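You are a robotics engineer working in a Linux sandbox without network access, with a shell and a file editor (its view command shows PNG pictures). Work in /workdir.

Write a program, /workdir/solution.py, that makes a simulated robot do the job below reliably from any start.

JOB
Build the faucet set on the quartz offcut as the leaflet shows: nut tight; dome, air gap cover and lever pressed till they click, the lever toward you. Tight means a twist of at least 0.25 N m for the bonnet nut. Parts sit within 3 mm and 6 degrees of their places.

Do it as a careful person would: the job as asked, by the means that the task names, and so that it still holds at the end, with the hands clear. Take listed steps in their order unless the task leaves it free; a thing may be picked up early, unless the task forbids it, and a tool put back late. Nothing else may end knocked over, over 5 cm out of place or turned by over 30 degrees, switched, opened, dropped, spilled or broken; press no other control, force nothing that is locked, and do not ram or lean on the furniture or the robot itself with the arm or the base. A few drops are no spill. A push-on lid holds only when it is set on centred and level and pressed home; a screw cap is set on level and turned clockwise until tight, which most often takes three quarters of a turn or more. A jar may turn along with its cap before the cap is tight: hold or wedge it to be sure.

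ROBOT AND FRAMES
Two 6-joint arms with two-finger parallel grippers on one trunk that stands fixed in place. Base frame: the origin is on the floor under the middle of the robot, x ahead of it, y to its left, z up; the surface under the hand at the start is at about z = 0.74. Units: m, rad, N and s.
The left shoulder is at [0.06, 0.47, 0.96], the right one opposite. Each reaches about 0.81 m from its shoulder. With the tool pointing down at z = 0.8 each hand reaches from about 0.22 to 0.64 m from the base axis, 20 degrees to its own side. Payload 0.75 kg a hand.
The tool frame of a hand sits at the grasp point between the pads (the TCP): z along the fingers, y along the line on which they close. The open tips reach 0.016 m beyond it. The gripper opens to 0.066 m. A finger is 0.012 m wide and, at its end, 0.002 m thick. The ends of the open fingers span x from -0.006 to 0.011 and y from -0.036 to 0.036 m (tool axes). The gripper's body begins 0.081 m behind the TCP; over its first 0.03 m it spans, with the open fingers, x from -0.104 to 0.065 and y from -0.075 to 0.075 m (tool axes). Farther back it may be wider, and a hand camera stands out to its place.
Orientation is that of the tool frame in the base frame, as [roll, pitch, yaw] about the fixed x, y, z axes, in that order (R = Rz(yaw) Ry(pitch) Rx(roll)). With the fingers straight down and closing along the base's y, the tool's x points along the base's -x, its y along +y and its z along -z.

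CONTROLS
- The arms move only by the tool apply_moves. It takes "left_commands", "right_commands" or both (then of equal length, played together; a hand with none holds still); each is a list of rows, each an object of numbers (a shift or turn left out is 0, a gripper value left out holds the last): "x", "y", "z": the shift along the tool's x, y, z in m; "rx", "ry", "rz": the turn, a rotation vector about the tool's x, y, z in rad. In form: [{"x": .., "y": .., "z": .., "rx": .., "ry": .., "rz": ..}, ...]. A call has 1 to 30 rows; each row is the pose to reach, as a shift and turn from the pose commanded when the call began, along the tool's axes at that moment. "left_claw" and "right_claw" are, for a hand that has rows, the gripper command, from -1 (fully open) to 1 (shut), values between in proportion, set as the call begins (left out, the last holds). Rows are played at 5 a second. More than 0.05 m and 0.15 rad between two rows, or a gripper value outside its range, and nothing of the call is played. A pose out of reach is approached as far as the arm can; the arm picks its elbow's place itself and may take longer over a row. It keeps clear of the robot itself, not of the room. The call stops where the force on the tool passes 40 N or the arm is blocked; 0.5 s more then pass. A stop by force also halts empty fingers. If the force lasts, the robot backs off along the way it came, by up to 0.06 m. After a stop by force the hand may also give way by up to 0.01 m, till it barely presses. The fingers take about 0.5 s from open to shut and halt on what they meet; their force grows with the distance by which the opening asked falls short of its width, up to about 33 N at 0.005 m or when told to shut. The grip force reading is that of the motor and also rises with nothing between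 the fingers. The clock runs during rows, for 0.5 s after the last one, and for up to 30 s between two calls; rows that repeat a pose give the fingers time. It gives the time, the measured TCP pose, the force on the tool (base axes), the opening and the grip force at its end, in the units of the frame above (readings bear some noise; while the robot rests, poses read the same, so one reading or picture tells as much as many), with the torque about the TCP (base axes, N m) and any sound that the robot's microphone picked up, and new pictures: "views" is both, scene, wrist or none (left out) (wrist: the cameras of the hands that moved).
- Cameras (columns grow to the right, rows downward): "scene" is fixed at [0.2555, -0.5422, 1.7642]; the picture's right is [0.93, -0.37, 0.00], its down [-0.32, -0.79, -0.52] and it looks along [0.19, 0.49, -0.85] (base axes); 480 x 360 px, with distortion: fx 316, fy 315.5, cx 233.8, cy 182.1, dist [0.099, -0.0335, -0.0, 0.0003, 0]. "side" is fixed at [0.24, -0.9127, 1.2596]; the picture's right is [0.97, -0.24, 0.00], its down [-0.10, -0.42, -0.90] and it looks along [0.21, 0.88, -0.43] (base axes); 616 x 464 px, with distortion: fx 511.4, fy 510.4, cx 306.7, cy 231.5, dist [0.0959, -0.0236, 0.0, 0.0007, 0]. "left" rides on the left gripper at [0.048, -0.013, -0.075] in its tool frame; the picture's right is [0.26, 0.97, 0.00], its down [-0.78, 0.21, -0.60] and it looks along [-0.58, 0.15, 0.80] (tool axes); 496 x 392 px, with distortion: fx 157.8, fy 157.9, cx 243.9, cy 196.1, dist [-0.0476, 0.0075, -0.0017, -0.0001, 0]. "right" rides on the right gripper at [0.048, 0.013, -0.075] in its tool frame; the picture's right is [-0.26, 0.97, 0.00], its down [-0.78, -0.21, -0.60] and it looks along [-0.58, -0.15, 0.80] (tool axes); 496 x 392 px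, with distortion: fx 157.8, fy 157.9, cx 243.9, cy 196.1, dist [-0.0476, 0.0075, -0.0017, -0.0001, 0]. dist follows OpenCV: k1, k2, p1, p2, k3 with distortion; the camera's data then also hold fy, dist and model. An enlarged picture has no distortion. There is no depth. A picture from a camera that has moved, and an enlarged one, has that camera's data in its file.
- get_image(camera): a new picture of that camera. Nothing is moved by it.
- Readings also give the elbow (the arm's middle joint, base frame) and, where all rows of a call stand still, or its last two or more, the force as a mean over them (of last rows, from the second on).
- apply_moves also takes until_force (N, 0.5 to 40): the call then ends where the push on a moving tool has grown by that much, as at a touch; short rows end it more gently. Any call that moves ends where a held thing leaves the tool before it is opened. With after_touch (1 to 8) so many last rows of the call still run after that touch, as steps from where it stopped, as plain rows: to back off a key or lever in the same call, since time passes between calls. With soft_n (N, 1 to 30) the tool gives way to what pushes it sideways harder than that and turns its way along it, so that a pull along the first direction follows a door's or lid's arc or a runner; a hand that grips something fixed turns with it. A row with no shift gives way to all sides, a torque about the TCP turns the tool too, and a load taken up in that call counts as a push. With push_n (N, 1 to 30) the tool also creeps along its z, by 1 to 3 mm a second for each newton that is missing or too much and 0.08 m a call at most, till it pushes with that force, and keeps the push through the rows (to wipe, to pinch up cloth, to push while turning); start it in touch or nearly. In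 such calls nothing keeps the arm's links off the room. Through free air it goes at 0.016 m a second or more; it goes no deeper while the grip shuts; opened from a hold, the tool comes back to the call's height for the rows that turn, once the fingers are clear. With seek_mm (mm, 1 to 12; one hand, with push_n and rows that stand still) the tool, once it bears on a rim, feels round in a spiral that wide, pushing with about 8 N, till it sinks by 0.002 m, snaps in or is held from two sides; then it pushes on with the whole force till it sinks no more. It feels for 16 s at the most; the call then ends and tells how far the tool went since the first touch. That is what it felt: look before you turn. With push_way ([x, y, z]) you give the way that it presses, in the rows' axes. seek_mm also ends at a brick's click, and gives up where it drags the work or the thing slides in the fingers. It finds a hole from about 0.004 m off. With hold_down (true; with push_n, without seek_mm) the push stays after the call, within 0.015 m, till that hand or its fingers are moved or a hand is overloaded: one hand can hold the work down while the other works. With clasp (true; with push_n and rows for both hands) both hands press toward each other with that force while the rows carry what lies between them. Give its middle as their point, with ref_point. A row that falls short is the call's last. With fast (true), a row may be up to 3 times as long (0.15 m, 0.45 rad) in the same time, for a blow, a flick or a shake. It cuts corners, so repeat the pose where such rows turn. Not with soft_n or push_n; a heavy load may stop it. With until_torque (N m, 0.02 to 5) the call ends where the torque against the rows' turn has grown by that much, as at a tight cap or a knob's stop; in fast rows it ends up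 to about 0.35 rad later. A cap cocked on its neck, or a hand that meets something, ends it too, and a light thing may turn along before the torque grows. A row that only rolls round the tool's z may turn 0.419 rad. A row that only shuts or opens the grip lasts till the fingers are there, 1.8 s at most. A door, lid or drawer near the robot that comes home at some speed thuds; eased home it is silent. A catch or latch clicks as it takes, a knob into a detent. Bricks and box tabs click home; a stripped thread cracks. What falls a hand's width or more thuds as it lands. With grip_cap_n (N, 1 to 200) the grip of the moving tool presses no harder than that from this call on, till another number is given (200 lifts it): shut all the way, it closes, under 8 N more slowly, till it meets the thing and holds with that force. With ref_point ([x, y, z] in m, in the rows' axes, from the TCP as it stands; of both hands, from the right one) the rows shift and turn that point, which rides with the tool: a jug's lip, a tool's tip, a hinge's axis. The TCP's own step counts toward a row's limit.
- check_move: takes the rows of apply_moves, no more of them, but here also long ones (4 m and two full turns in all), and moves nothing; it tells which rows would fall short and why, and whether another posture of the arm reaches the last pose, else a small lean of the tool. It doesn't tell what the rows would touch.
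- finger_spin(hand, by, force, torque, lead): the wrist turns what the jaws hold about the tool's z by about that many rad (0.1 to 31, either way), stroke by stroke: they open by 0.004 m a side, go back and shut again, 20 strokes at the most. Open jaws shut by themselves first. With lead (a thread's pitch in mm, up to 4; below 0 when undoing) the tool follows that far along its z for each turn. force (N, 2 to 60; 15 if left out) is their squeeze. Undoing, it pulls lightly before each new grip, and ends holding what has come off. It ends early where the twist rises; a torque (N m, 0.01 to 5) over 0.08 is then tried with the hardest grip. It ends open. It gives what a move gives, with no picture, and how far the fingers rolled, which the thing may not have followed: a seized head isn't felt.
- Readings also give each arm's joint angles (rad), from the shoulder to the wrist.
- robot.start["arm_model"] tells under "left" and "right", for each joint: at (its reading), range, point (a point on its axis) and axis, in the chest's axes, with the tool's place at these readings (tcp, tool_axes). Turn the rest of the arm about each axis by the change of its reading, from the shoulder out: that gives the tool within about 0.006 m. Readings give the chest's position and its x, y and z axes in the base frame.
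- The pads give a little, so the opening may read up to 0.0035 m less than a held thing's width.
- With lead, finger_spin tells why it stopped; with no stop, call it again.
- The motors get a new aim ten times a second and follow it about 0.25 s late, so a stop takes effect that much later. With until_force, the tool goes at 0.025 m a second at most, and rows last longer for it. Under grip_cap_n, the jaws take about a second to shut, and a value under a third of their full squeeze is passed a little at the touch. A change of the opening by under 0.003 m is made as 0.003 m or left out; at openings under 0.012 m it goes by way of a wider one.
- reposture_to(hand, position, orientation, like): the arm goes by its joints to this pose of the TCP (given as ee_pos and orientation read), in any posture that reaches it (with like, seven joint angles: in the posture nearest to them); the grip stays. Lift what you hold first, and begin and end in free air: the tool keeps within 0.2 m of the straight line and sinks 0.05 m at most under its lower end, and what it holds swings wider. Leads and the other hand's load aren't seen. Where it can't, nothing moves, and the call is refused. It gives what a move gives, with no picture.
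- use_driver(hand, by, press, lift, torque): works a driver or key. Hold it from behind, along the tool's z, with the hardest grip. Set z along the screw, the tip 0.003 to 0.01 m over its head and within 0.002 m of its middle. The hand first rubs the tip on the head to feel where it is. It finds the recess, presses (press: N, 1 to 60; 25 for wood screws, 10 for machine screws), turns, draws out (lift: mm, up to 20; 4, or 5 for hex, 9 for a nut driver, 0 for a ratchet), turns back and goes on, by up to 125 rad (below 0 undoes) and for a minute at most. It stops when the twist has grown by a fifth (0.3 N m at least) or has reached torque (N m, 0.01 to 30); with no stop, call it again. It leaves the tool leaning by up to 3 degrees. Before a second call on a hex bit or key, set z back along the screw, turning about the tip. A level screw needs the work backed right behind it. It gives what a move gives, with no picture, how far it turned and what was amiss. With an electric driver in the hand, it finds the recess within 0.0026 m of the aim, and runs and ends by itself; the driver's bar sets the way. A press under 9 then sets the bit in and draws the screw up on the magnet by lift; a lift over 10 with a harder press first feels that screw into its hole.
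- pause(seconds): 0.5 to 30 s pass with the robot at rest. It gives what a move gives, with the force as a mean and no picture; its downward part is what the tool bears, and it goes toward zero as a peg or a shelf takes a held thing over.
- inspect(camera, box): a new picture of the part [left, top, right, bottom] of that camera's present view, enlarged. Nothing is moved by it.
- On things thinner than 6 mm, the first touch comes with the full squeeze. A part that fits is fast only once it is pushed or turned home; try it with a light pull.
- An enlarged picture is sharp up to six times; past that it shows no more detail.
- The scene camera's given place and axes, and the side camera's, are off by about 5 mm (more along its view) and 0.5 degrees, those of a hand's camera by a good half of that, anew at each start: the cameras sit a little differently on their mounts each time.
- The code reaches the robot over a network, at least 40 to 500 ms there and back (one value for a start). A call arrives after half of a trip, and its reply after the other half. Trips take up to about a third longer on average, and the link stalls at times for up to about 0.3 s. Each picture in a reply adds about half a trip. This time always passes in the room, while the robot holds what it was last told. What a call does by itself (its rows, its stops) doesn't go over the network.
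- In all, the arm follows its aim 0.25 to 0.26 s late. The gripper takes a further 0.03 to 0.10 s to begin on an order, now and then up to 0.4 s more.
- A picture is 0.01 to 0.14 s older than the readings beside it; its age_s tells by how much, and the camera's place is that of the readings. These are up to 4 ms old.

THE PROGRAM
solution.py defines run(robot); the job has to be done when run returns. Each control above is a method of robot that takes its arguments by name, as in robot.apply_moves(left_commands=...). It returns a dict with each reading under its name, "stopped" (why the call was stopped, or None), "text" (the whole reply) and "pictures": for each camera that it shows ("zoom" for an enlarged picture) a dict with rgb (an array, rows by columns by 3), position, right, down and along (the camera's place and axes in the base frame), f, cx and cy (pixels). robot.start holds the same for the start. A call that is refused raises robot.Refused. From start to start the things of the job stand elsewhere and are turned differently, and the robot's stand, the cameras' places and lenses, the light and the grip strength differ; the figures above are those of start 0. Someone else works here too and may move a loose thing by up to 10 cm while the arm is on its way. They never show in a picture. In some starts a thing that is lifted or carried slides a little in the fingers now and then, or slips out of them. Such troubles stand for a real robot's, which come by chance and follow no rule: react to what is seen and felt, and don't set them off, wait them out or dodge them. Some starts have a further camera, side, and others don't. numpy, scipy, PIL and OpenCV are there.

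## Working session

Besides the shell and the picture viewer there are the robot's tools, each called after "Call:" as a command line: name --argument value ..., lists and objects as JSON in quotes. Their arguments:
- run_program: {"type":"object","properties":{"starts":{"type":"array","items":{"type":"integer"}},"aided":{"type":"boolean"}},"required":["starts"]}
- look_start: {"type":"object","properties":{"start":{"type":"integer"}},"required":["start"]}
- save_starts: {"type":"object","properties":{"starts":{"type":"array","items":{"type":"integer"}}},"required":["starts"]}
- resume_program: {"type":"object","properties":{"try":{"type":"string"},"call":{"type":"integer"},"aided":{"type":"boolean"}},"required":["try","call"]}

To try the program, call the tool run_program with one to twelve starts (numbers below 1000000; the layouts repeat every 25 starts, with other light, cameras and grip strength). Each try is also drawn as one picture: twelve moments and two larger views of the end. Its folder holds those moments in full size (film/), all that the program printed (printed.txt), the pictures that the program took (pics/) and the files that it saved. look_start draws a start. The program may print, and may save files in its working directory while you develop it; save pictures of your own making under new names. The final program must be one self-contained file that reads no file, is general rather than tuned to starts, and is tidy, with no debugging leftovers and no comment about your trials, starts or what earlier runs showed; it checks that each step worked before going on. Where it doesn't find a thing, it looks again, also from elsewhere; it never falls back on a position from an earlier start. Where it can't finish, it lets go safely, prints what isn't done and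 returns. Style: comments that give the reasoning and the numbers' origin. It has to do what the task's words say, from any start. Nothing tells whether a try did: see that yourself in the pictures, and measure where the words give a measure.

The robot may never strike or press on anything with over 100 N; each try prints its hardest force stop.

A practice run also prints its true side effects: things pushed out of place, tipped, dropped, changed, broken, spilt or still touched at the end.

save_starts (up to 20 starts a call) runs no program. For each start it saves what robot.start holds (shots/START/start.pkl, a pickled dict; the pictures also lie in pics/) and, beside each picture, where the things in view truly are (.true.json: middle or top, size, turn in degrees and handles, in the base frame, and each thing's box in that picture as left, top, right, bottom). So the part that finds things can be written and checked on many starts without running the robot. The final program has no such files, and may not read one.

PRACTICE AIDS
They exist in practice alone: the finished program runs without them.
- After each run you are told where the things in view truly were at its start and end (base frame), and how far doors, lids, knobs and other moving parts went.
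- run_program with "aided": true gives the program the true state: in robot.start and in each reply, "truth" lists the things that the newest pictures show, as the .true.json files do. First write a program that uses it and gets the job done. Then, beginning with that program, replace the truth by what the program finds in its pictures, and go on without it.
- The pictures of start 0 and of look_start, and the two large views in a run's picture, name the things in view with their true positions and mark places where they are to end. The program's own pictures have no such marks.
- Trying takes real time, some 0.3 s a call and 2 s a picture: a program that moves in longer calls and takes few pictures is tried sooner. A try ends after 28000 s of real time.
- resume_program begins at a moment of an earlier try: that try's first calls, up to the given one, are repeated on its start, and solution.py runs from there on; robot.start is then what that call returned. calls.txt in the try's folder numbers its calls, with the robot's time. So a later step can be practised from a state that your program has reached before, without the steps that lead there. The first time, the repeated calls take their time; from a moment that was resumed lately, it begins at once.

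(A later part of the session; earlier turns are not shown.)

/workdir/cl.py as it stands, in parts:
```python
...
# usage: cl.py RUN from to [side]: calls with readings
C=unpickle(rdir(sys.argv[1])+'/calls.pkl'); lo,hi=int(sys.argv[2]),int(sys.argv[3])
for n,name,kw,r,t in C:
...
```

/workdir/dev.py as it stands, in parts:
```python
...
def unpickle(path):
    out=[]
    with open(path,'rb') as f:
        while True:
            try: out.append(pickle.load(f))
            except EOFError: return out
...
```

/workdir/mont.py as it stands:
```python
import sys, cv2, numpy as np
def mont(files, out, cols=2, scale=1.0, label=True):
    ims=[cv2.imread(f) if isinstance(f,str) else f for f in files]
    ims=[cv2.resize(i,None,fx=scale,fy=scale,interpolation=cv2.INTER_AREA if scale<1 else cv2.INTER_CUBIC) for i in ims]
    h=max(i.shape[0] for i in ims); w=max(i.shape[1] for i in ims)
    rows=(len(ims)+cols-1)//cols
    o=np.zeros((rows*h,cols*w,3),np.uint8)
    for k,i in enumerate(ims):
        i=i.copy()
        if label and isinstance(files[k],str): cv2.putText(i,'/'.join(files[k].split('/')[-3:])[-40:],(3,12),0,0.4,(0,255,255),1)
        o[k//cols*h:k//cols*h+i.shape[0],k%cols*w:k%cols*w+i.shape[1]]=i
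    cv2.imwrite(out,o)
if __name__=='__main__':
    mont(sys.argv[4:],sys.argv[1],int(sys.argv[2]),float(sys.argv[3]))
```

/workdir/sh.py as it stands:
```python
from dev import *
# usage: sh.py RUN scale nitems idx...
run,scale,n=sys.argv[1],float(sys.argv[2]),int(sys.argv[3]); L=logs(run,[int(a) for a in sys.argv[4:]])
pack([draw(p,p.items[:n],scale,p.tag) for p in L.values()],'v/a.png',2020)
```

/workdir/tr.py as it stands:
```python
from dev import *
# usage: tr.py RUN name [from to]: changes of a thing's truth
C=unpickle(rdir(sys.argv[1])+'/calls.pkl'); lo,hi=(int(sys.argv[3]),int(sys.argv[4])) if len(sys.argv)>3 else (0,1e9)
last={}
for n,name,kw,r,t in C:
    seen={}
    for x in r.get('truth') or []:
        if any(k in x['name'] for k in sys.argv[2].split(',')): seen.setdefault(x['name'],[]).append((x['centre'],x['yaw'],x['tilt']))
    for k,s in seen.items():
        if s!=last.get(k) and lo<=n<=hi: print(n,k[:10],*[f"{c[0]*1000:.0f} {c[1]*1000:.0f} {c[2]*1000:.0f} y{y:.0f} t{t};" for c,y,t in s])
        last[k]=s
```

View /workdir/runs/015_start129/film.png

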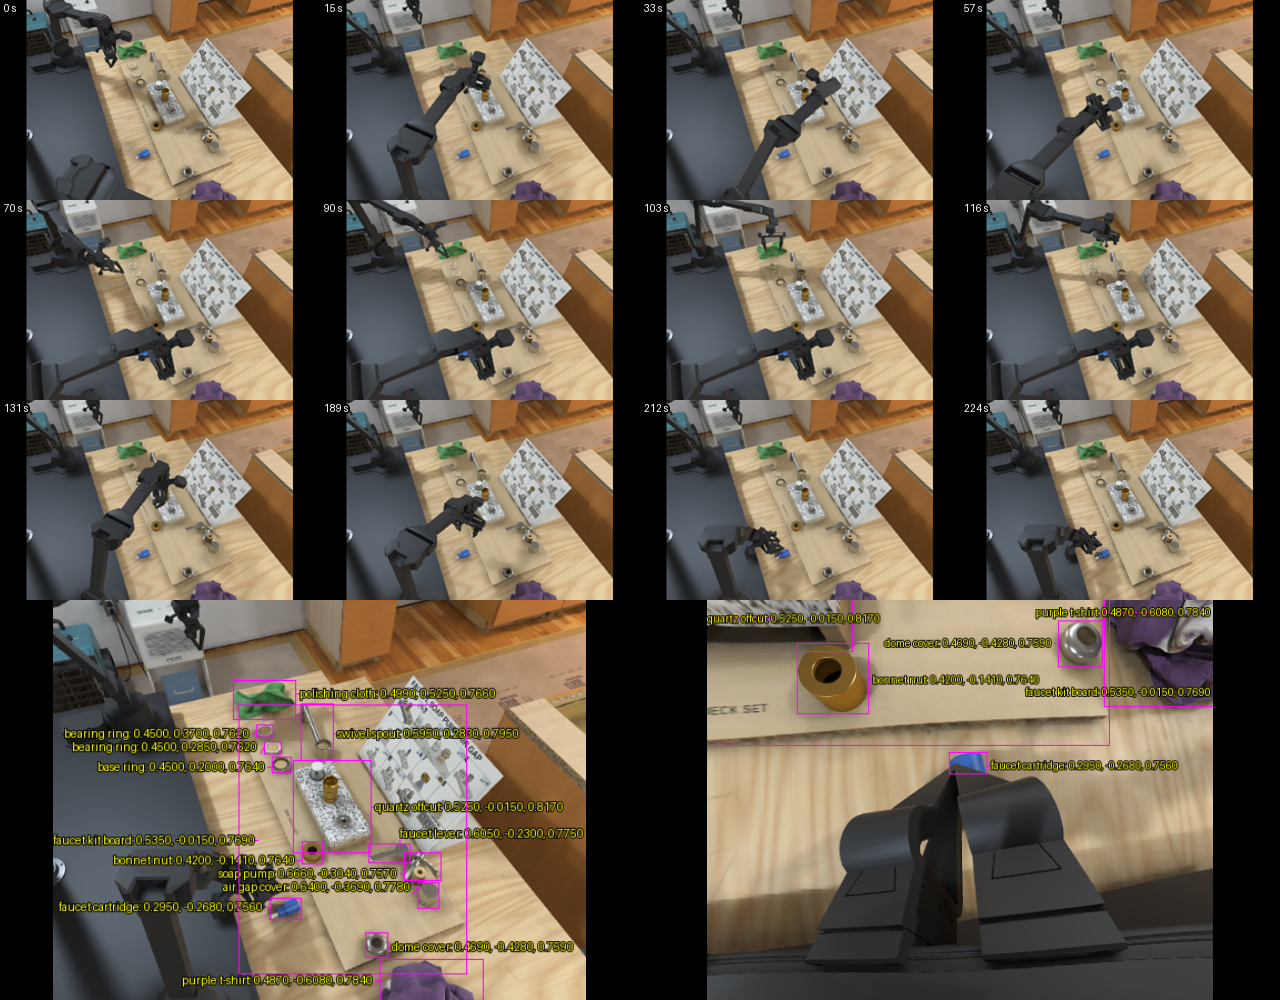

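```bash
cd /workdir && cat > t.py <<'E'
from dev import *
import collections
for d in sorted(glob.glob('runs/01[45]*')):
    try: C=unpickle(d+'/calls.pkl')
    except Exception as e: continue
    o=[(n,l[l.find('('):][:70]) for n,name,kw,r,t in C for l in r.get('text','').split('\n') if 'out of reach' in l]
    if o: print(d,len(o),o[:3])
E
python t.py; grep -A3 -m3 check_move runs/008_start2/calls.txt | cut -c1-300; grep -i -m6 "short\|reach" runs/008_start2/printed.txt | cut -c1-400
for s in 128 131; do echo == $s; cut -c1-200 runs/015_start$s/notes.txt | grep -v "identify\|calibrate\|down z\|press N" | tail -n +4; done
```

```text
runs/015_start129 3 [(79, "(row 1: the arm would meet the robot's body; short by 0.011 m and 0.0 "), (81, "(row 10: the arm would meet the robot's body; short by 0.007 m and 0.0"), (82, "(row 22: the arm would meet the robot's body; short by 0.006 m and 0.0")]
runs/015_start131 2 [(99, "(row 11: the arm would meet the robot's body; short by 0.004 m and 0.0"), (100, "(row 2: the arm would meet the robot's body; short by 0.005 m and 0.0 ")]
runs/015_start133 3 [(119, "(row 3: the arm would meet the robot's body; short by 0.008 m and 0.0 "), (121, "(row 7: the arm would meet the robot's body; short by 0.01 m and 0.0 r"), (122, "(row 15: the arm would meet the robot's body; short by 0.005 m and 0.0")]
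1 0.1 s check_move
2 0.1 s check_move
3 1.9 s apply_moves
4 4.0 s apply_moves
5 4.8 s reposture_to
--
40 40.6 s check_move
41 42.6 s apply_moves
42 43.4 s reposture_to
43 44.3 s apply_moves
{'stopped': None, 'text': 'every row is in reach', 'every row is in reach': '', 'pictures': {}}
{'stopped': None, 'text': 'left hand would fall short: row 1 (row 1: the arm is stretched; short by 0.354 m and 0.0 rad; no clear posture reaches the last pose from here)', 'left hand would fall short': 'row 1 (row 1: the arm is stretched; short by 0.354 m and 0.0 rad; no clear posture reaches the last pose from here)', 'pictures': {}}
{'stopped': None, 'text': 'every row is in reach', 'every row is in reach': '', 'pictures': {}} [ 0.48 -0.06  0.95]
{'stopped': None, 'text': 'every row is in reach', 'every row is in reach': '', 'pictures': {}} [ 0.4  -0.3   0.88]
{'stopped': None, 'text': 'every row is in reach', 'every row is in reach': '', 'pictures': {}} [0.5  0.03 0.95]
== 128
[70]    found shape=NUT like=1.56 next=[0.48 0.44 0.33] T=[-160.7 -244.2  -46.3   21.8  120.5]
[70]    found shape=SPOUT like=1.12 next=[-0.48] T=[161.3 281.  -37.8  11.  -23.8]
[70]    found shape=BEARING_RING like=1.59 next=[0.70 0.70] T=[ -74.8  300.2  -44.7    0.7 -151.3]
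[70]    found shape=LEVER like=1.11 next=[0.33 0.17 0.04 -0.75 -0.23] T=[ 113.8 -221.9  -35.8    3.9  129.8]
[70]    found shape=CARTRIDGE like=1.32 next=[] T=[-112.7 -141.9  -17.8    0.9   19.9]
[70]    found shape=BEARING_RING like=1.58 next=[] T=[ -74.5  385.2  -44.7    1.3 -145.8]
[70]    found shape=COVER like=1.26 next=[-0.90 -0.73 -0.63 -0.74 -0.79] T=[  20.2 -410.1  -30.2    1.    -9.5]
[70]    found shape=BASE_RING like=1.35 next=[-0.06] T=[-74.7 215.  -44.    1.2  32.8]
[70]    found shape=PUMP like=1.05 next=[-0.84 -0.72 -1.11] T=[ 127.5 -432.7  -46.9   97.1  -50.7]
[70]    found shape=DOME like=1.13 next=[-0.37] T=[-111.8 -351.3  -48.2    4.2 -177.1]
[70] CHECKPOINT ready clock=173.30 cpu=74.71 MB=279
[75]    found shape=BASE_RING like=1.39 next=[] T=[-75.1 215.6 -42.8   0.3 151.9]
[75]    plan legs=[(left  37 37 [0.00 0.00] -150 0.40 0.30)]
[77] #34 sight base ring support=0.70 like=1.37 off=[ 0.9  0.2 -0.7  4.2 -2.1 37.6]
[79] #35 sight base ring support=0.71 like=1.36 off=[ 0.1 -0.3  0.3 -2.  -1.5  9.3]
[81] at grasp off=[ 0.6 -0.8  0.3  2.5 -0.6 -0.2]
[82] gripped width=57.00 wanted=58.00 force=31.20
[84] #36 held base ring support=0.63 tries=1 off=[ -2.   -0.   -1.8 -33.3  -4.3  23.7] w=57.00
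[84]    plan legs=[(left  36 36 [0.00 0.00] 180 0.00 0.30)]
[86] #37 held base ring support=0.49 tries=10 off=[ 0.1 -0.1 -0.   1.  -1.5 -1.8] w=56.60
[86] #38 seat base ring support=(0.53 411) slab=[-0.1  1.  -0.6 -2.3 -0.5  1.2]
[86]    pose T=[ -1.6  -2.1  86.6   0.3  -0.5 179.5]
[87] settled ok=True off=[-0.6 -0.3  0.9  1.1 -1.5 -3.3]
[91] #39 held base ring support=0.52 tries=1 off=[ 0.  -0.  -0.   0.4  3.3  0.6] w=56.60
[91] #40 seat base ring support=(0.55 479) slab=[ 0.3 -0.4 -0.4 -2.7 -0.2  0.2]
[91]    pose T=[   0.5    0.3   63.2   -0.3    0.5 -179.9]
[101] #41 seat base ring support=(0.50 695) slab=[-0.2 -0.5  0.2 -0.9  1.   1. ]
[101] #42 mounted base ring support=[0.17 0.43]
[101]    pose T=[  0.6   0.1   0.   -2.1   0.1 179.6]
[101] CHECKPOINT done0 clock=261.70 cpu=77.58 MB=279
[105]    found shape=BEARING_RING like=1.60 next=[] T=[ -74.   300.1  -45.4    0.5 -120.2]
[105]    plan legs=[(left  36 37 [0.00 0.00] 180 1.10 0.30)]
[107] #45 sight lower bearing ring support=0.69 like=1.45 off=[ 0.4  0.4 -0.4 -0.3 -8.1  1.4]
[109] #46 sight lower bearing ring support=0.70 like=1.40 off=[ 0.2 -0.   0.1 -0.5 -1.4  3.8]
[113] at grasp off=[-0.5  1.  -0.2  3.7  2.7  0.6]
[114] gripped width=50.70 wanted=54.00 force=30.50
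[116] #47 held lower bearing ring support=0.56 tries=1 off=[-1.  -0.3 -0.8 -7.  -2.6  3.3] w=50.70
[116]    plan legs=[(left  36 36 [0.00 0.00] 180 0.00 0.30)]
[118] #48 held lower bearing ring support=0.46 tries=10 off=[ 0.  -0.1 -0.2  0.3 -7.1  1. ] w=50.70
[118] #49 seat lower bearing ring support=(0.49 520) slab=[-0.1  0.4 -0.3 -0.6 -0.3  3.2]
[118]    pose T=[ -0.4   1.2  89.1  -0.4   0.4 179.8]
[122] settled ok=False off=[-0.9 -0.4 -0.2 -1.9  4.9  2.8]
[126] #50 held lower bearing ring support=0.47 tries=10 off=[ 0.  -0.2  0.1  7.9 -2.2 -3.5] w=50.70
[126] #51 seat lower bearing ring support=(0.49 561) slab=[ 0.3 -0.5 -0.5 -1.7 -1.7 -4.4]
[126]    pose T=[   0.6   -1.2   67.5   -0.8   -1.4 -179.7]
[135] #52 seat lower bearing ring support=(0.50 674) slab=[-0.1  0.3  0.2  0.7  0.7  3.2]
[135] #53 mounted lower bearing ring support=[0.27 0.26]
[135] TROUBLE what=the lower bearing ring isn't on its seat
[137]    plan legs=[(right  36 37 [0.00 0.00] 150 0.30 0.30)]
[140] #54 sight lower bearing ring support=0.53 like=1.30 off=[  0.1  -0.   -6.6  40.3 -14.2  64.9]
[142] #55 sight lower bearing ring support=0.53 like=1.19 off=[  0.6  -0.3  -0.5 -56.8  16.4  -8.1]
[144] at grasp off=[-0.  -1.1 -0.2 -4.2  2.2 -1. ]
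[145] gripped width=54.80 wanted=54.00 force=30.80
[147] #56 held lower bearing ring support=0.60 tries=1 off=[  0.3  -0.7  -0.3  -3.4 -18.    3.8] w=54.80
[147]    plan legs=[(right  35 35 [0.00 0.00] 165 0.00 0.30)]
[149] #57 held lower bearing ring support=0.52 tries=1 off=[-0.3 -0.   0.5  2.7 -4.4 -1.3] w=54.80
[149] #58 seat lower bearing ring support=(0.51 581) slab=[-0.3 -0.9  0.   2.4 -0.9 -0.8]
[149]    pose T=[  0.4   0.3  83.7  -0.2   0.3 165.3]
[150] settled ok=True off=[ 0.7 -0.  -1.  -1.6 -5.3 -3.8]
[154] #59 held lower bearing ring support=0.48 tries=10 off=[-0.1 -0.1  0.1  0.2  2.4  1.2] w=54.80
[154] #60 seat lower bearing ring support=(0.48 592) slab=[ 0.1  0.1  0.1  1.7 -0.4 -2. ]
[154]    pose T=[  0.7   0.5  68.9   0.2  -0.1 165.1]
[163] #61 seat lower bearing ring support=(0.53 697) slab=[ 0.4 -0.   0.3 -0.6 -1.8 -0.7]
[163] #62 mounted lower bearing ring support=[0.32 0.55]
[163]    pose T=[ -0.3  -0.1  10.2   1.3   0.7 164.1]
[163] CHECKPOINT done1 clock=373.40 cpu=82.72 MB=279
[168]    found shape=SPOUT like=1.20 next=[] T=[161.5 283.8 -38.6  11.4 -23.4]
[168]    plan legs=[(left makeshift 29 34 [-228.00 -87.00] -105 1.40 1.10) (right  52 51 [0.00 0.00] 0 0.70 0.70)]
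[170] #65 sight spout support=0.40 like=1.09 off=[  3.   -1.4  -1.4  -1.2 -17.2  -1.4]
[172] #66 sight spout support=0.50 like=1.15 off=[ -0.   -1.6   2.6 -36.8 -15.5 -22.3]
[175] at grasp off=[-0.1 -0.   0.2  2.8  2.9  0.6]
[176] gripped width=20.40 wanted=20.00 force=30.80
[178] #67 held spout support=0.49 tries=10 off=[ 3.9 -4.2 -6.7 31.2 13.3 39.3] w=20.40
[178]    plan legs=[(left makeshift 31 35 [-228.00 -87.00] -105 0.00 1.30) (right  52 51 [0.00 0.00] 0 0.70 0.70)]
[181] #68 held spout support=0.46 tries=10 off=[ 1.2  0.1 -0.5 -9.5  2.8 11. ] w=20.40
[183] put off=[ 0.7 -2.   1.5 -2.4 -4.7 -2.8]
[189]    found shape=SPOUT like=1.18 next=[-0.11 -0.06 0.06 -0.21] T=[-204.9   -7.4  -46.6   17.2 -103.8]
[189]    plan legs=[(right  51 51 [0.00 0.00] 0 1.00 0.70)]
[192] #71 sight spout support=0.56 like=1.10 off=[ 1.9 -0.   1.2 19.   1.1 67.7]
[194] #72 sight spout support=0.55 like=1.05 off=[ 0.3  0.6 -0.2 10.1 13.  19.4]
[196] at grasp off=[-0.1  0.1  0.9  2.4 -7.6  1.2]
[197] gripped width=52.90 wanted=54.00 force=30.40
[199] #73 held spout support=0.50 tries=5 off=[  1.4   0.2   1.4 -12.3 161.   42.3] w=52.90
[199]    plan legs=[(right  50 60 [0.00 0.00] 0 0.00 2.40)]
[202] #74 held spout support=0.53 tries=1 off=[ 2.2 -0.7  1.4 22.7 19.3 11.9] w=52.90
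[202] #75 seat spout support=(0.60 152) slab=[-0.6 -0.4 -0.4 -2.   3.6  2.1]
[202]    pose T=[ 0.9 -1.2 80.  -1.6 -1.  -1.4]
[206] settled ok=False off=[ 0.6 -1.5 -2.8 -8.3 -0.5 -0.7]
[210] #76 held spout support=0.53 tries=1 off=[  0.3  -0.2   0.7 -17.3  10.1  -1.5] w=52.90
[210] #77 seat spout support=(0.59 156) slab=[-0.  -0.  -0.5 -0.2  3.7  0.2]
[210]    pose T=[ 0.5  0.5 65.6 -1.1 -0.6  1.1]
[213] #78 held spout support=0.53 tries=1 off=[ -0.3   0.3  -2.   18.9 -19.8   6.2] w=52.90
[213] #79 seat spout support=(0.58 161) slab=[-0.2  0.2 -0.6  1.   4.3  0.4]
[213]    pose T=[ 0.5  2.  59.2  2.2 -1.1 -0.9]
[218] wiggled stalls=1 before=58.66 after=52.53
[219] #80 held spout support=0.50 tries=1 off=[ 0.3  0.1 -0.8 23.4 15.3  7.5] w=52.50
[219] #81 seat spout support=(0.57 166) slab=[-0.3  0.6 -0.8  4.6  2.5  1.4]
[219]    pose T=[ 0.4  1.2 54.5 -0.6 -1.5 -1.1]
[224] wiggled stalls=2 before=53.73 after=50.02
[225] #82 held spout support=0.49 tries=10 off=[ 0.  -0.3 -0.3 40.8  6.7  9.3] w=52.50
[225] #83 seat spout support=(0.58 145) slab=[-0.6  0.2 -0.6  1.6  4.4 -0.4]
[225]    pose T=[ 0.2  1.4 51.6 -0.2 -1.5 -1.9]
[230] wiggled stalls=3 before=51.01 after=39.89
[231] TROUBLE what=the spout jams
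[234] #84 held spout support=0.46 tries=10 off=[ -1.7  -0.2   0.5 116.3 -12.   37. ] w=51.40
[234]    plan legs=[(right  60 60 [0.00 0.00] -14 0.00 10.60)]
[234]    plan legs=[(right  60 60 [0.00 0.00] -14 0.00 10.60)]
[236] #85 held spout support=0.42 tries=10 off=[ 0.2 -0.2  0.  39.1  6.   6. ] w=51.40
[236] #86 seat spout support=(0.60 155) slab=[-0.3 -0.6 -0.7 -1.   2.4  0.5]
[236]    pose T=[ -0.2  -1.5  77.3  -1.4  -0.9 -16.7]
[240] settled ok=False off=[  1.3  -1.5  -4.3  -9.6 -11.8   1.6]
[244] #87 held spout support=0.45 tries=10 off=[-0.   0.  -0.1  1.2 -3.5 -0.1] w=51.40
[244] #88 seat spout support=(0.60 164) slab=[-0.3  0.2 -0.4  1.5  2.6 -1.1]
[244]    pose T=[  0.1   0.6  64.4  -0.2  -0.8 -14.8]
[257] #89 seat spout support=(0.47 352) slab=[ 0.3  0.1  0.1 -1.6  4.1 -2.5]
[257] #90 mounted spout support=[0.34 0.44]
[257]    pose T=[ -0.7  -1.2  13.3  -2.2  -0.1 -14.5]
[257] swivel arm=left turn=14.53
[260] #91 sight spout support=0.24 like=0.90 off=[ 0.7 -0.4  0.  -4.6 -7.5  1. ]
[260] TROUBLE what=the spout isn't where it was
[264] #92 seat spout support=(0.46 654) slab=[-0.6  0.6 -0.4  1.3  1.9  4.3]
[264] #93 mounted spout support=[0.44 0.44]
[264]    pose T=[ -0.4   1.1  12.4   1.9   0.7 -14.1]
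[264] swivel arm=left turn=14.10
[266] #94 sight spout support=0.25 like=0.92 off=[  1.8  -1.    1.4  -2.6 -14.2 -11.8]
[266] TROUBLE what=the spout isn't where it was
[270] #95 seat spout support=(0.46 331) slab=[-0.  -0.1 -0.2  0.1  2.1  0.2]
[270] #96 mounted spout support=[0.43 0.43]
[270]    pose T=[ -0.2   1.1  12.3   2.1   0.5 -14.1]
[270] swivel arm=left turn=14.13
[272] #97 sight spout support=0.25 like=0.94 off=[  1.3  -0.9   1.   -1.4  -9.9 -10.7]
[272] TROUBLE what=the spout isn't where it was
[276] #98 seat spout support=(0.45 638) slab=[-1.5  0.9 -0.4  5.7  7.6 -0.1]
[276] #99 mounted spout support=[0.43 0.43]
[276]    pose T=[ -0.6   1.1  13.    1.2   0.8 -14.2]
[276] swivel arm=left turn=14.14
[278] #100 sight spout support=0.24 like=0.89 off=[  3.1  -1.3   1.6  -5.8 -19.2  -8.7]
[278] TROUBLE what=the spout isn't where it was
[282] #101 seat spout support=(0.46 659) slab=[ 0.2 -0.  -0.2  2.2  4.   2.9]
[282] #102 mounted spout support=[0.42 0.42]
[282]    pose T=[ -0.4   1.1  12.6   1.8   0.7 -14.3]
[282] swivel arm=left turn=14.30
[284] #103 sight spout support=0.26 like=0.93 off=[  2.   -0.9   1.7  -0.6 -13.8  -8.7]
[284] TROUBLE what=the spout isn't where it was
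[288] #104 seat spout support=(0.46 334) slab=[-0.  -0.  -0.2  1.3  4.5 -1.1]
[288] #105 mounted spout support=[0.41 0.42]
[288]    pose T=[ -0.3   1.2  12.2   2.    0.6 -14. ]
[288] swivel arm=left turn=14.02
[290] #106 sight spout support=0.25 like=0.90 off=[  1.8  -0.7   1.5  -0.9 -14.6 -12.5]
[290] TROUBLE what=the spout isn't where it was
[294] #107 seat spout support=(0.45 331) slab=[ 0.1  0.  -0.   2.1  0.5 -2. ]
[294] #108 mounted spout support=[0.43 0.42]
[294]    pose T=[ -0.3   1.2  12.4   1.9   0.8 -14.4]
[294] swivel arm=left turn=14.38
[296] #109 sight spout support=0.26 like=0.94 off=[  1.6  -0.6   1.1   5.5 -13.9  -6.9]
[296] TROUBLE what=the spout isn't where it was
== 131
[69]    found shape=NUT like=1.32 next=[] T=[-108.6 -143.6  -40.7    1.8 -155.9]
[69]    found shape=SPOUT like=1.25 next=[-0.05 -0.27 -0.75] T=[ 69.9 297.  -13.8   0.8 -90. ]
[69]    found shape=CARTRIDGE like=1.27 next=[0.19 0.14] T=[-248.1 -212.6  -47.4   89.7  -79. ]
[69]    found shape=LEVER like=1.10 next=[0.26 0.36 0.22 -0.58] T=[  80.3 -213.8  -34.3    1.6 -177.3]
[69]    found shape=BEARING_RING like=1.48 next=[0.39 0.75 0.76 0.75] T=[-75.1 300.1 -44.6   1.1  -1.7]
[69]    found shape=BEARING_RING like=1.27 next=[0.48 0.92 0.93 0.92 0.19] T=[-74.9 215.  -38.5   1.1   2.3]
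[69]    found shape=COVER like=1.31 next=[0.13 0.05 -0.66 -0.69 -0.38] T=[  37.9 -388.   -29.1    0.5   -4.9]
[69]    found shape=BASE_RING like=1.37 next=[] T=[-75.1 384.7 -48.6   0.3 149.6]
[69]    found shape=DOME like=1.12 next=[] T=[ -46.1 -360.6  -46.2    1.5 -155.4]
[69]    found shape=PUMP like=1.06 next=[0.52 0.34 -0.23 -3.57] T=[ 125.5 -411.1  -41.8   94.7  142.8]
[69] CHECKPOINT ready clock=139.30 cpu=74.07 MB=282
[74]    found shape=BASE_RING like=1.27 next=[] T=[ -75.   385.3  -47.9    0.8 -113.4]
[74]    plan legs=[(left  29 29 [0.00 0.00] -105 0.30 0.20)]
[76] #34 sight base ring support=0.63 like=1.26 off=[  0.4  -0.3  -1.4 -11.1 -14.  -24.6]
[78] #35 sight base ring support=0.57 like=1.20 off=[  0.1   0.1   0.2  -0.1  -2.4 -14.7]
[80] at grasp off=[-0.1  0.8  1.6  1.7 -2.   0.2]
[81] gripped width=52.20 wanted=58.00 force=33.10
[83] #36 held base ring support=0.43 tries=10 off=[  0.6   0.5  -0.8  22.8  -8.5 -11.7] w=52.20
[83]    plan legs=[(left  30 29 [0.00 0.00] -105 0.00 0.20)]
[85] #37 held base ring support=0.39 tries=10 off=[-0.4  0.1  0.5 -0.1 -9.4  1.8] w=52.20
[85] #38 seat base ring support=(0.50 528) slab=[ 0.2  0.1 -0.1 -2.5 -4.   1.8]
[85]    pose T=[  -0.2   -3.8   89.3    0.1   -0.5 -105.2]
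[87] settled ok=True off=[-0.7 -0.  -0.2  0.8  3.5  1.5]
[91] #39 held base ring support=0.47 tries=10 off=[ 0.1 -0.1 -0.1  3.7  2.3 -1.1] w=52.20
[91] #40 seat base ring support=(0.53 532) slab=[ 0.2  0.2 -0.  -2.  -3.9 -0.6]
[91]    pose T=[   1.7   -2.4   68.5   -0.6   -0.2 -104.9]
[93] #41 held base ring support=0.39 tries=10 off=[  -8.9    2.2   28.9   34.9 -976.2    4.1] w=52.00
[93] #42 seat base ring support=(0.51 602) slab=[ 0.3 -0.2 -0.3 -1.7 -3.4  0.5]
[93]    pose T=[ 19.9 -14.9  42.7   6.9 -64.7 -98.1]
[93] TROUBLE what=the base ring has shifted in the fingers
[96] #43 held base ring support=0.64 tries=2 off=[  2.7   1.2  13.  -23.9 325.2  -6.9] w=52.00
[96]    plan legs=[(left  29 8 [-205.00 -40.00] 105 0.00 0.10) (left  29 29 [0.00 0.00] -165 0.20 0.20)]
[98] #44 held base ring support=0.06 tries=10 off=[ -28.4   -5.7  -22.1   82.1 -711.1   48.6] w=52.00
[100] put off=[  1.    1.6  21.1 109.6 273.5 -20. ]
[101] put off=[  1.    1.6  21.1 108.1 273.8 -21.3]
[102] put off=[  1.    1.7  21.1 107.8 273.9 -19.4]
[108]    found shape=BASE_RING like=1.24 next=[-1.19 -0.29] T=[-170.9  -44.1  -61.8   14.5 -149.8]
[108]    plan legs=[(left  44 29 [0.00 0.00] 180 0.40 0.30)]
[110] #47 sight base ring support=0.54 like=1.19 off=[  0.1   0.   -0.9   6.2 -12.1   9.1]
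[112] #48 sight base ring support=0.51 like=1.15 off=[ -0.4   0.5   0.6  -7.2   9.9 -11. ]
[119] at grasp off=[-16.4   3.4   3.1 116.6 285.  -36. ]
[120] gripped width=0.00 wanted=58.00 force=25.70
[120] TROUBLE what=the base ring isn't properly between the fingers
[126]    found shape=BASE_RING like=1.26 next=[-0.95 -0.05] T=[-167.3  -28.5  -61.9   15.2    0.1]
[126]    plan legs=[(left  8 21 [0.00 0.00] 119 0.20 0.60)]
[128] #51 sight base ring support=0.52 like=1.16 off=[-0.3 -0.5  0.3 -7.7  1.2  5.7]
[130] #52 sight base ring support=0.49 like=1.15 off=[ 0.1  0.1 -0.1 -1.4  2.   7.6]
[134] at grasp off=[-0.9  0.1  1.4  2.3  2.7  1.5]
[135] gripped width=51.20 wanted=58.00 force=33.30
[135] TROUBLE what=the base ring isn't properly between the fingers
[142]    found shape=BASE_RING like=1.22 next=[-0.11 -0.77] T=[-167.2  -28.8  -61.8   15.3    1.6]
[142]    plan legs=[(right  52 37 [0.00 0.00] 45 0.50 0.50)]
[145] #55 sight base ring support=0.56 like=1.19 off=[ 0.5 -1.2 -0.8  2.6 -9.9 -7.6]
[147] #56 sight base ring support=0.48 like=1.11 off=[ 0.1 -0.1  0.4 -0.6  0.3 10.3]
[150] at grasp off=[-0.4  0.   0.   3.5  2.  -1.8]
[151] gripped width=52.40 wanted=58.00 force=32.60
[153] #57 held base ring support=0.42 tries=10 off=[ -1.    0.8   0.5  -0.9 -15.    3.1] w=52.40
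[153]    plan legs=[(right  52 36 [0.00 0.00] 45 0.00 0.50)]
[155] #58 held base ring support=0.41 tries=10 off=[-0.  -0.1  0.4 -6.8  2.5  6.3] w=52.40
[155] #59 seat base ring support=(0.55 544) slab=[-0.4 -1.1  1.2 -0.9 -0.2 -6.3]
[155]    pose T=[ 4.  -0.3 88.   0.7  0.1 45.1]
[157] settled ok=True off=[-0.4 -0.7  0.4 -3.5  5.1 -2.2]
[161] #60 held base ring support=0.50 tries=1 off=[-0.  -0.   0.1  0.4  0.6  0.2] w=52.40
[161] #61 seat base ring support=(0.55 586) slab=[ 0.9  0.2  0.5  2.7 -5.1  3.4]
[161]    pose T=[ 0.5  1.2 67.8  0.   0.  45.1]
[173] #62 seat base ring support=(0.53 683) slab=[ 0.4  0.4  0.3  2.5 -3.   0.9]
[173] #63 mounted base ring support=[0.33 0.33]
[173]    pose T=[ 2.8  2.5 -6.7 -1.1  1.9 42. ]
[173] CHECKPOINT done0 clock=346.20 cpu=85.30 MB=282
[178]    found shape=BEARING_RING like=1.58 next=[] T=[-75.  300.5 -45.4   0.9 151.9]
[178]    plan legs=[(left  29 29 [0.00 0.00] 0 1.00 0.20)]
[180] #66 sight lower bearing ring support=0.70 like=1.49 off=[-0.8  0.3 -0.3 18.8 -5.3  5.2]
[182] #67 sight lower bearing ring support=0.70 like=1.43 off=[  0.1  -0.2   0.7  -2.9   0.5 -16.1]
[186] at grasp off=[-0.1 -0.7 -0.4  0.2  3.7 -1.6]
[187] gripped width=50.80 wanted=54.00 force=32.70
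[189] #68 held lower bearing ring support=0.62 tries=1 off=[  0.5  -0.3  -0.8 -24.2  -0.7  12.8] w=50.80
[189]    plan legs=[(left  30 29 [0.00 0.00] 0 0.00 0.20)]
[191] #69 held lower bearing ring support=0.50 tries=10 off=[-0.  -0.  -0.1  1.  -9.5 -0.6] w=50.80
[191] #70 seat lower bearing ring support=(0.51 556) slab=[-0.5  0.7  0.5 -0.6 -2.2  6.2]
[191]    pose T=[ 1.9 -5.3 91.3 -0.8 -0.8 -0.7]
[192] settled ok=True off=[-0.7 -0.3 -1.  -0.5 -1.5 -1. ]
[196] #71 held lower bearing ring support=0.54 tries=1 off=[ 0.2  0.  -0.2 -1.8  7.7 -0.3] w=50.80
[196] #72 seat lower bearing ring support=(0.53 589) slab=[ 0.4 -0.2 -0.1 -0.2 -2.3 -3.1]
[196]    pose T=[-0.2  0.1 65.9  0.5  0.5  0.3]
[205] #73 seat lower bearing ring support=(0.52 692) slab=[ 0.  -0.3 -0.1 -0.3 -2.  -1. ]
[205] #74 mounted lower bearing ring support=[0.37 0.27]
[205]    pose T=[ 0.6 -0.6 15.4 -0.4  0.5 -0.3]
[205] TROUBLE what=the lower bearing ring isn't home
[207]    plan legs=[(left  29 29 [0.00 0.00] 0 0.20 0.20)]
[209] #75 sight lower bearing ring support=0.34 like=0.80 off=[   3.6   -0.8   -2.8   44.  -264.2  -24.2]
[211] #76 sight lower bearing ring support=0.25 like=0.56 off=[  1.5   0.7  -0.4   7.8 -34.   27.3]
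[211] TROUBLE what=the lower bearing ring isn't where it was
[213]    plan legs=[(left  44 29 [0.00 0.00] -45 0.40 0.20)]
[215] #77 sight lower bearing ring support=0.20 like=0.67 off=[  1.8   2.7   0.3  12.7 -77.3 -30. ]
[215] TROUBLE what=the lower bearing ring isn't where it was
[217]    plan legs=[(left  57 44 [0.00 0.00] 0 0.70 0.30)]
[219] #78 sight lower bearing ring support=0.23 like=0.72 off=[   5.3    3.8   -2.9  176.6 -141.9  162.4]
[219] TROUBLE what=the lower bearing ring isn't where it was
[221]    plan legs=[(left  44 29 [0.00 0.00] -14 0.60 0.40)]
[223] #79 sight lower bearing ring support=0.49 like=0.61 off=[ 0.3  0.1 -1.9 56.5 12.5 91.9]
[225] #80 sight lower bearing ring support=0.45 like=0.29 off=[-0.8  0.3 -0.7 11.4  5.  21. ]
[227] at grasp off=[-0.7  0.3  0.5 -2.5  0.6  1. ]
[228] gripped width=47.60 wanted=54.00 force=33.40
[228] TROUBLE what=the lower bearing ring isn't properly between the fingers
[231]    plan legs=[(right  51 37 [0.00 0.00] 29 0.70 0.40)]
[234] #81 sight lower bearing ring support=0.51 like=1.18 off=[   0.7    2.5   -7.2  -42.1  -19.7 -102.5]
[236] #82 sight lower bearing ring support=0.24 like=0.71 off=[ -1.4  -1.2   1.  -14.6  54.1  50.3]
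[236] TROUBLE what=the lower bearing ring isn't where it was
[238]    plan legs=[(left  59 44 [0.00 0.00] -29 0.80 0.30)]
[241] #83 sight lower bearing ring support=0.54 like=1.10 off=[-0.5  0.6 -1.4 -5.5 78.3 28.4]
[243] #84 sight lower bearing ring support=0.27 like=0.76 off=[ -3.5  -1.1   2.4 -15.7  79.3  68.7]
[243] TROUBLE what=the lower bearing ring isn't where it was
[245]    plan legs=[(left  37 29 [0.00 0.00] 14 0.60 0.40)]
[248] #85 sight lower bearing ring support=0.00 like=0.00 off=[0. 0. 0. 0. 0. 0.]
[248] TROUBLE what=the lower bearing ring isn't where it was
```

```bash
cd /workdir && timeout 200 python sh.py 015_start128 1.35 1 42 53 62 91 82 84 && cp v/a.png v/a1.png && python tr.py 015_start128 "bearing" 125 165 | tail -12; python tr.py 015_start128 spout 205 260 | tr '\n' '|'; timeout 200 python sh.py 015_start131 1.35 10 32 33 34 35 37 66
```

```text
148 bearing ri 524 -16 893 y-171 t0; 450 370 762 y-90 t0;
150 bearing ri 524 -16 890 y-172 t0; 450 370 762 y-90 t0;
151 bearing ri 524 -15 887 y-172 t0; 450 370 762 y-90 t0;
152 bearing ri 524 -15 883 y-172 t0; 450 370 762 y-90 t0;
153 bearing ri 525 -15 879 y-172 t0; 450 370 762 y-90 t0;
154 bearing ri 525 -15 878 y-172 t0; 450 370 762 y-90 t0;
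155 bearing ri 525 -15 868 y-172 t0; 450 370 762 y-90 t0;
156 bearing ri 525 -15 858 y-172 t0; 450 370 762 y-90 t0;
157 bearing ri 525 -15 848 y-172 t0; 450 370 762 y-90 t0;
158 bearing ri 525 -15 837 y-172 t0; 450 370 762 y-90 t0;
159 bearing ri 525 -15 827 y-172 t0; 450 370 762 y-90 t0;
160 bearing ri 525 -15 819 y-172 t0; 450 370 762 y-90 t0;
205 swivel spo 439 -17 929 y-94 t8;|206 swivel spo 440 -17 929 y-95 t8;|207 swivel spo 440 -17 920 y-95 t8;|208 swivel spo 438 -17 920 y-94 t8;|209 swivel spo 440 -15 915 y-94 t9;|211 swivel spo 440 -15 909 y-94 t10;|212 swivel spo 440 -12 907 y-95 t7;|213 swivel spo 440 -12 906 y-95 t7;|214 swivel spo 440 -13 906 y-94 t7;|217 swivel spo 440 -12 905 y-94 t6;|218 swivel spo 440 -11 901 y-94 t5;|220 swivel spo 440 -12 902 y-94 t5;|223 swivel spo 440 -11 899 y-94 t4;|226 swivel spo 441 -3 897 y-98 t4;|228 swivel spo 441 -3 898 y-98 t3;|229 swivel spo 441 -4 889 y-98 t2;|231 swivel spo 442 -4 889 y-98 t2;|232 swivel spo 442 -3 886 y-98 t2;|233 swivel spo 438 -6 925 y-98 t2;|234 swivel spo 438 -6 926 y-98 t2;|235 swivel spo 444 5 926 y-106 t2;|237 swivel spo 440 3 927 y-103 t1;|238 swivel spo 445 2 928 y-104 t1;|239 swivel spo 441 1 928 y-104 t1;|240 swivel spo 444 2 927 y-104 t1;|241 swivel spo 443 2 925 y-104 t1;|242 swivel spo 443 4 923 y-104 t1;|243 swivel spo 443 4 913 y-104 t1;|245 swivel spo 443 4 903 y-104 t1;|246 swivel spo 444 4 894 y-104 t1;|247 swivel spo 444 5 886 y-104 t1;|248 swivel spo 444 5 871 y-104 t1;|249 swivel spo 444 4 863 y-104 t1;|253 swivel spo 444 5 863 y-104 t0;|254 swivel spo 444 5 862 y-104 t1;|
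```

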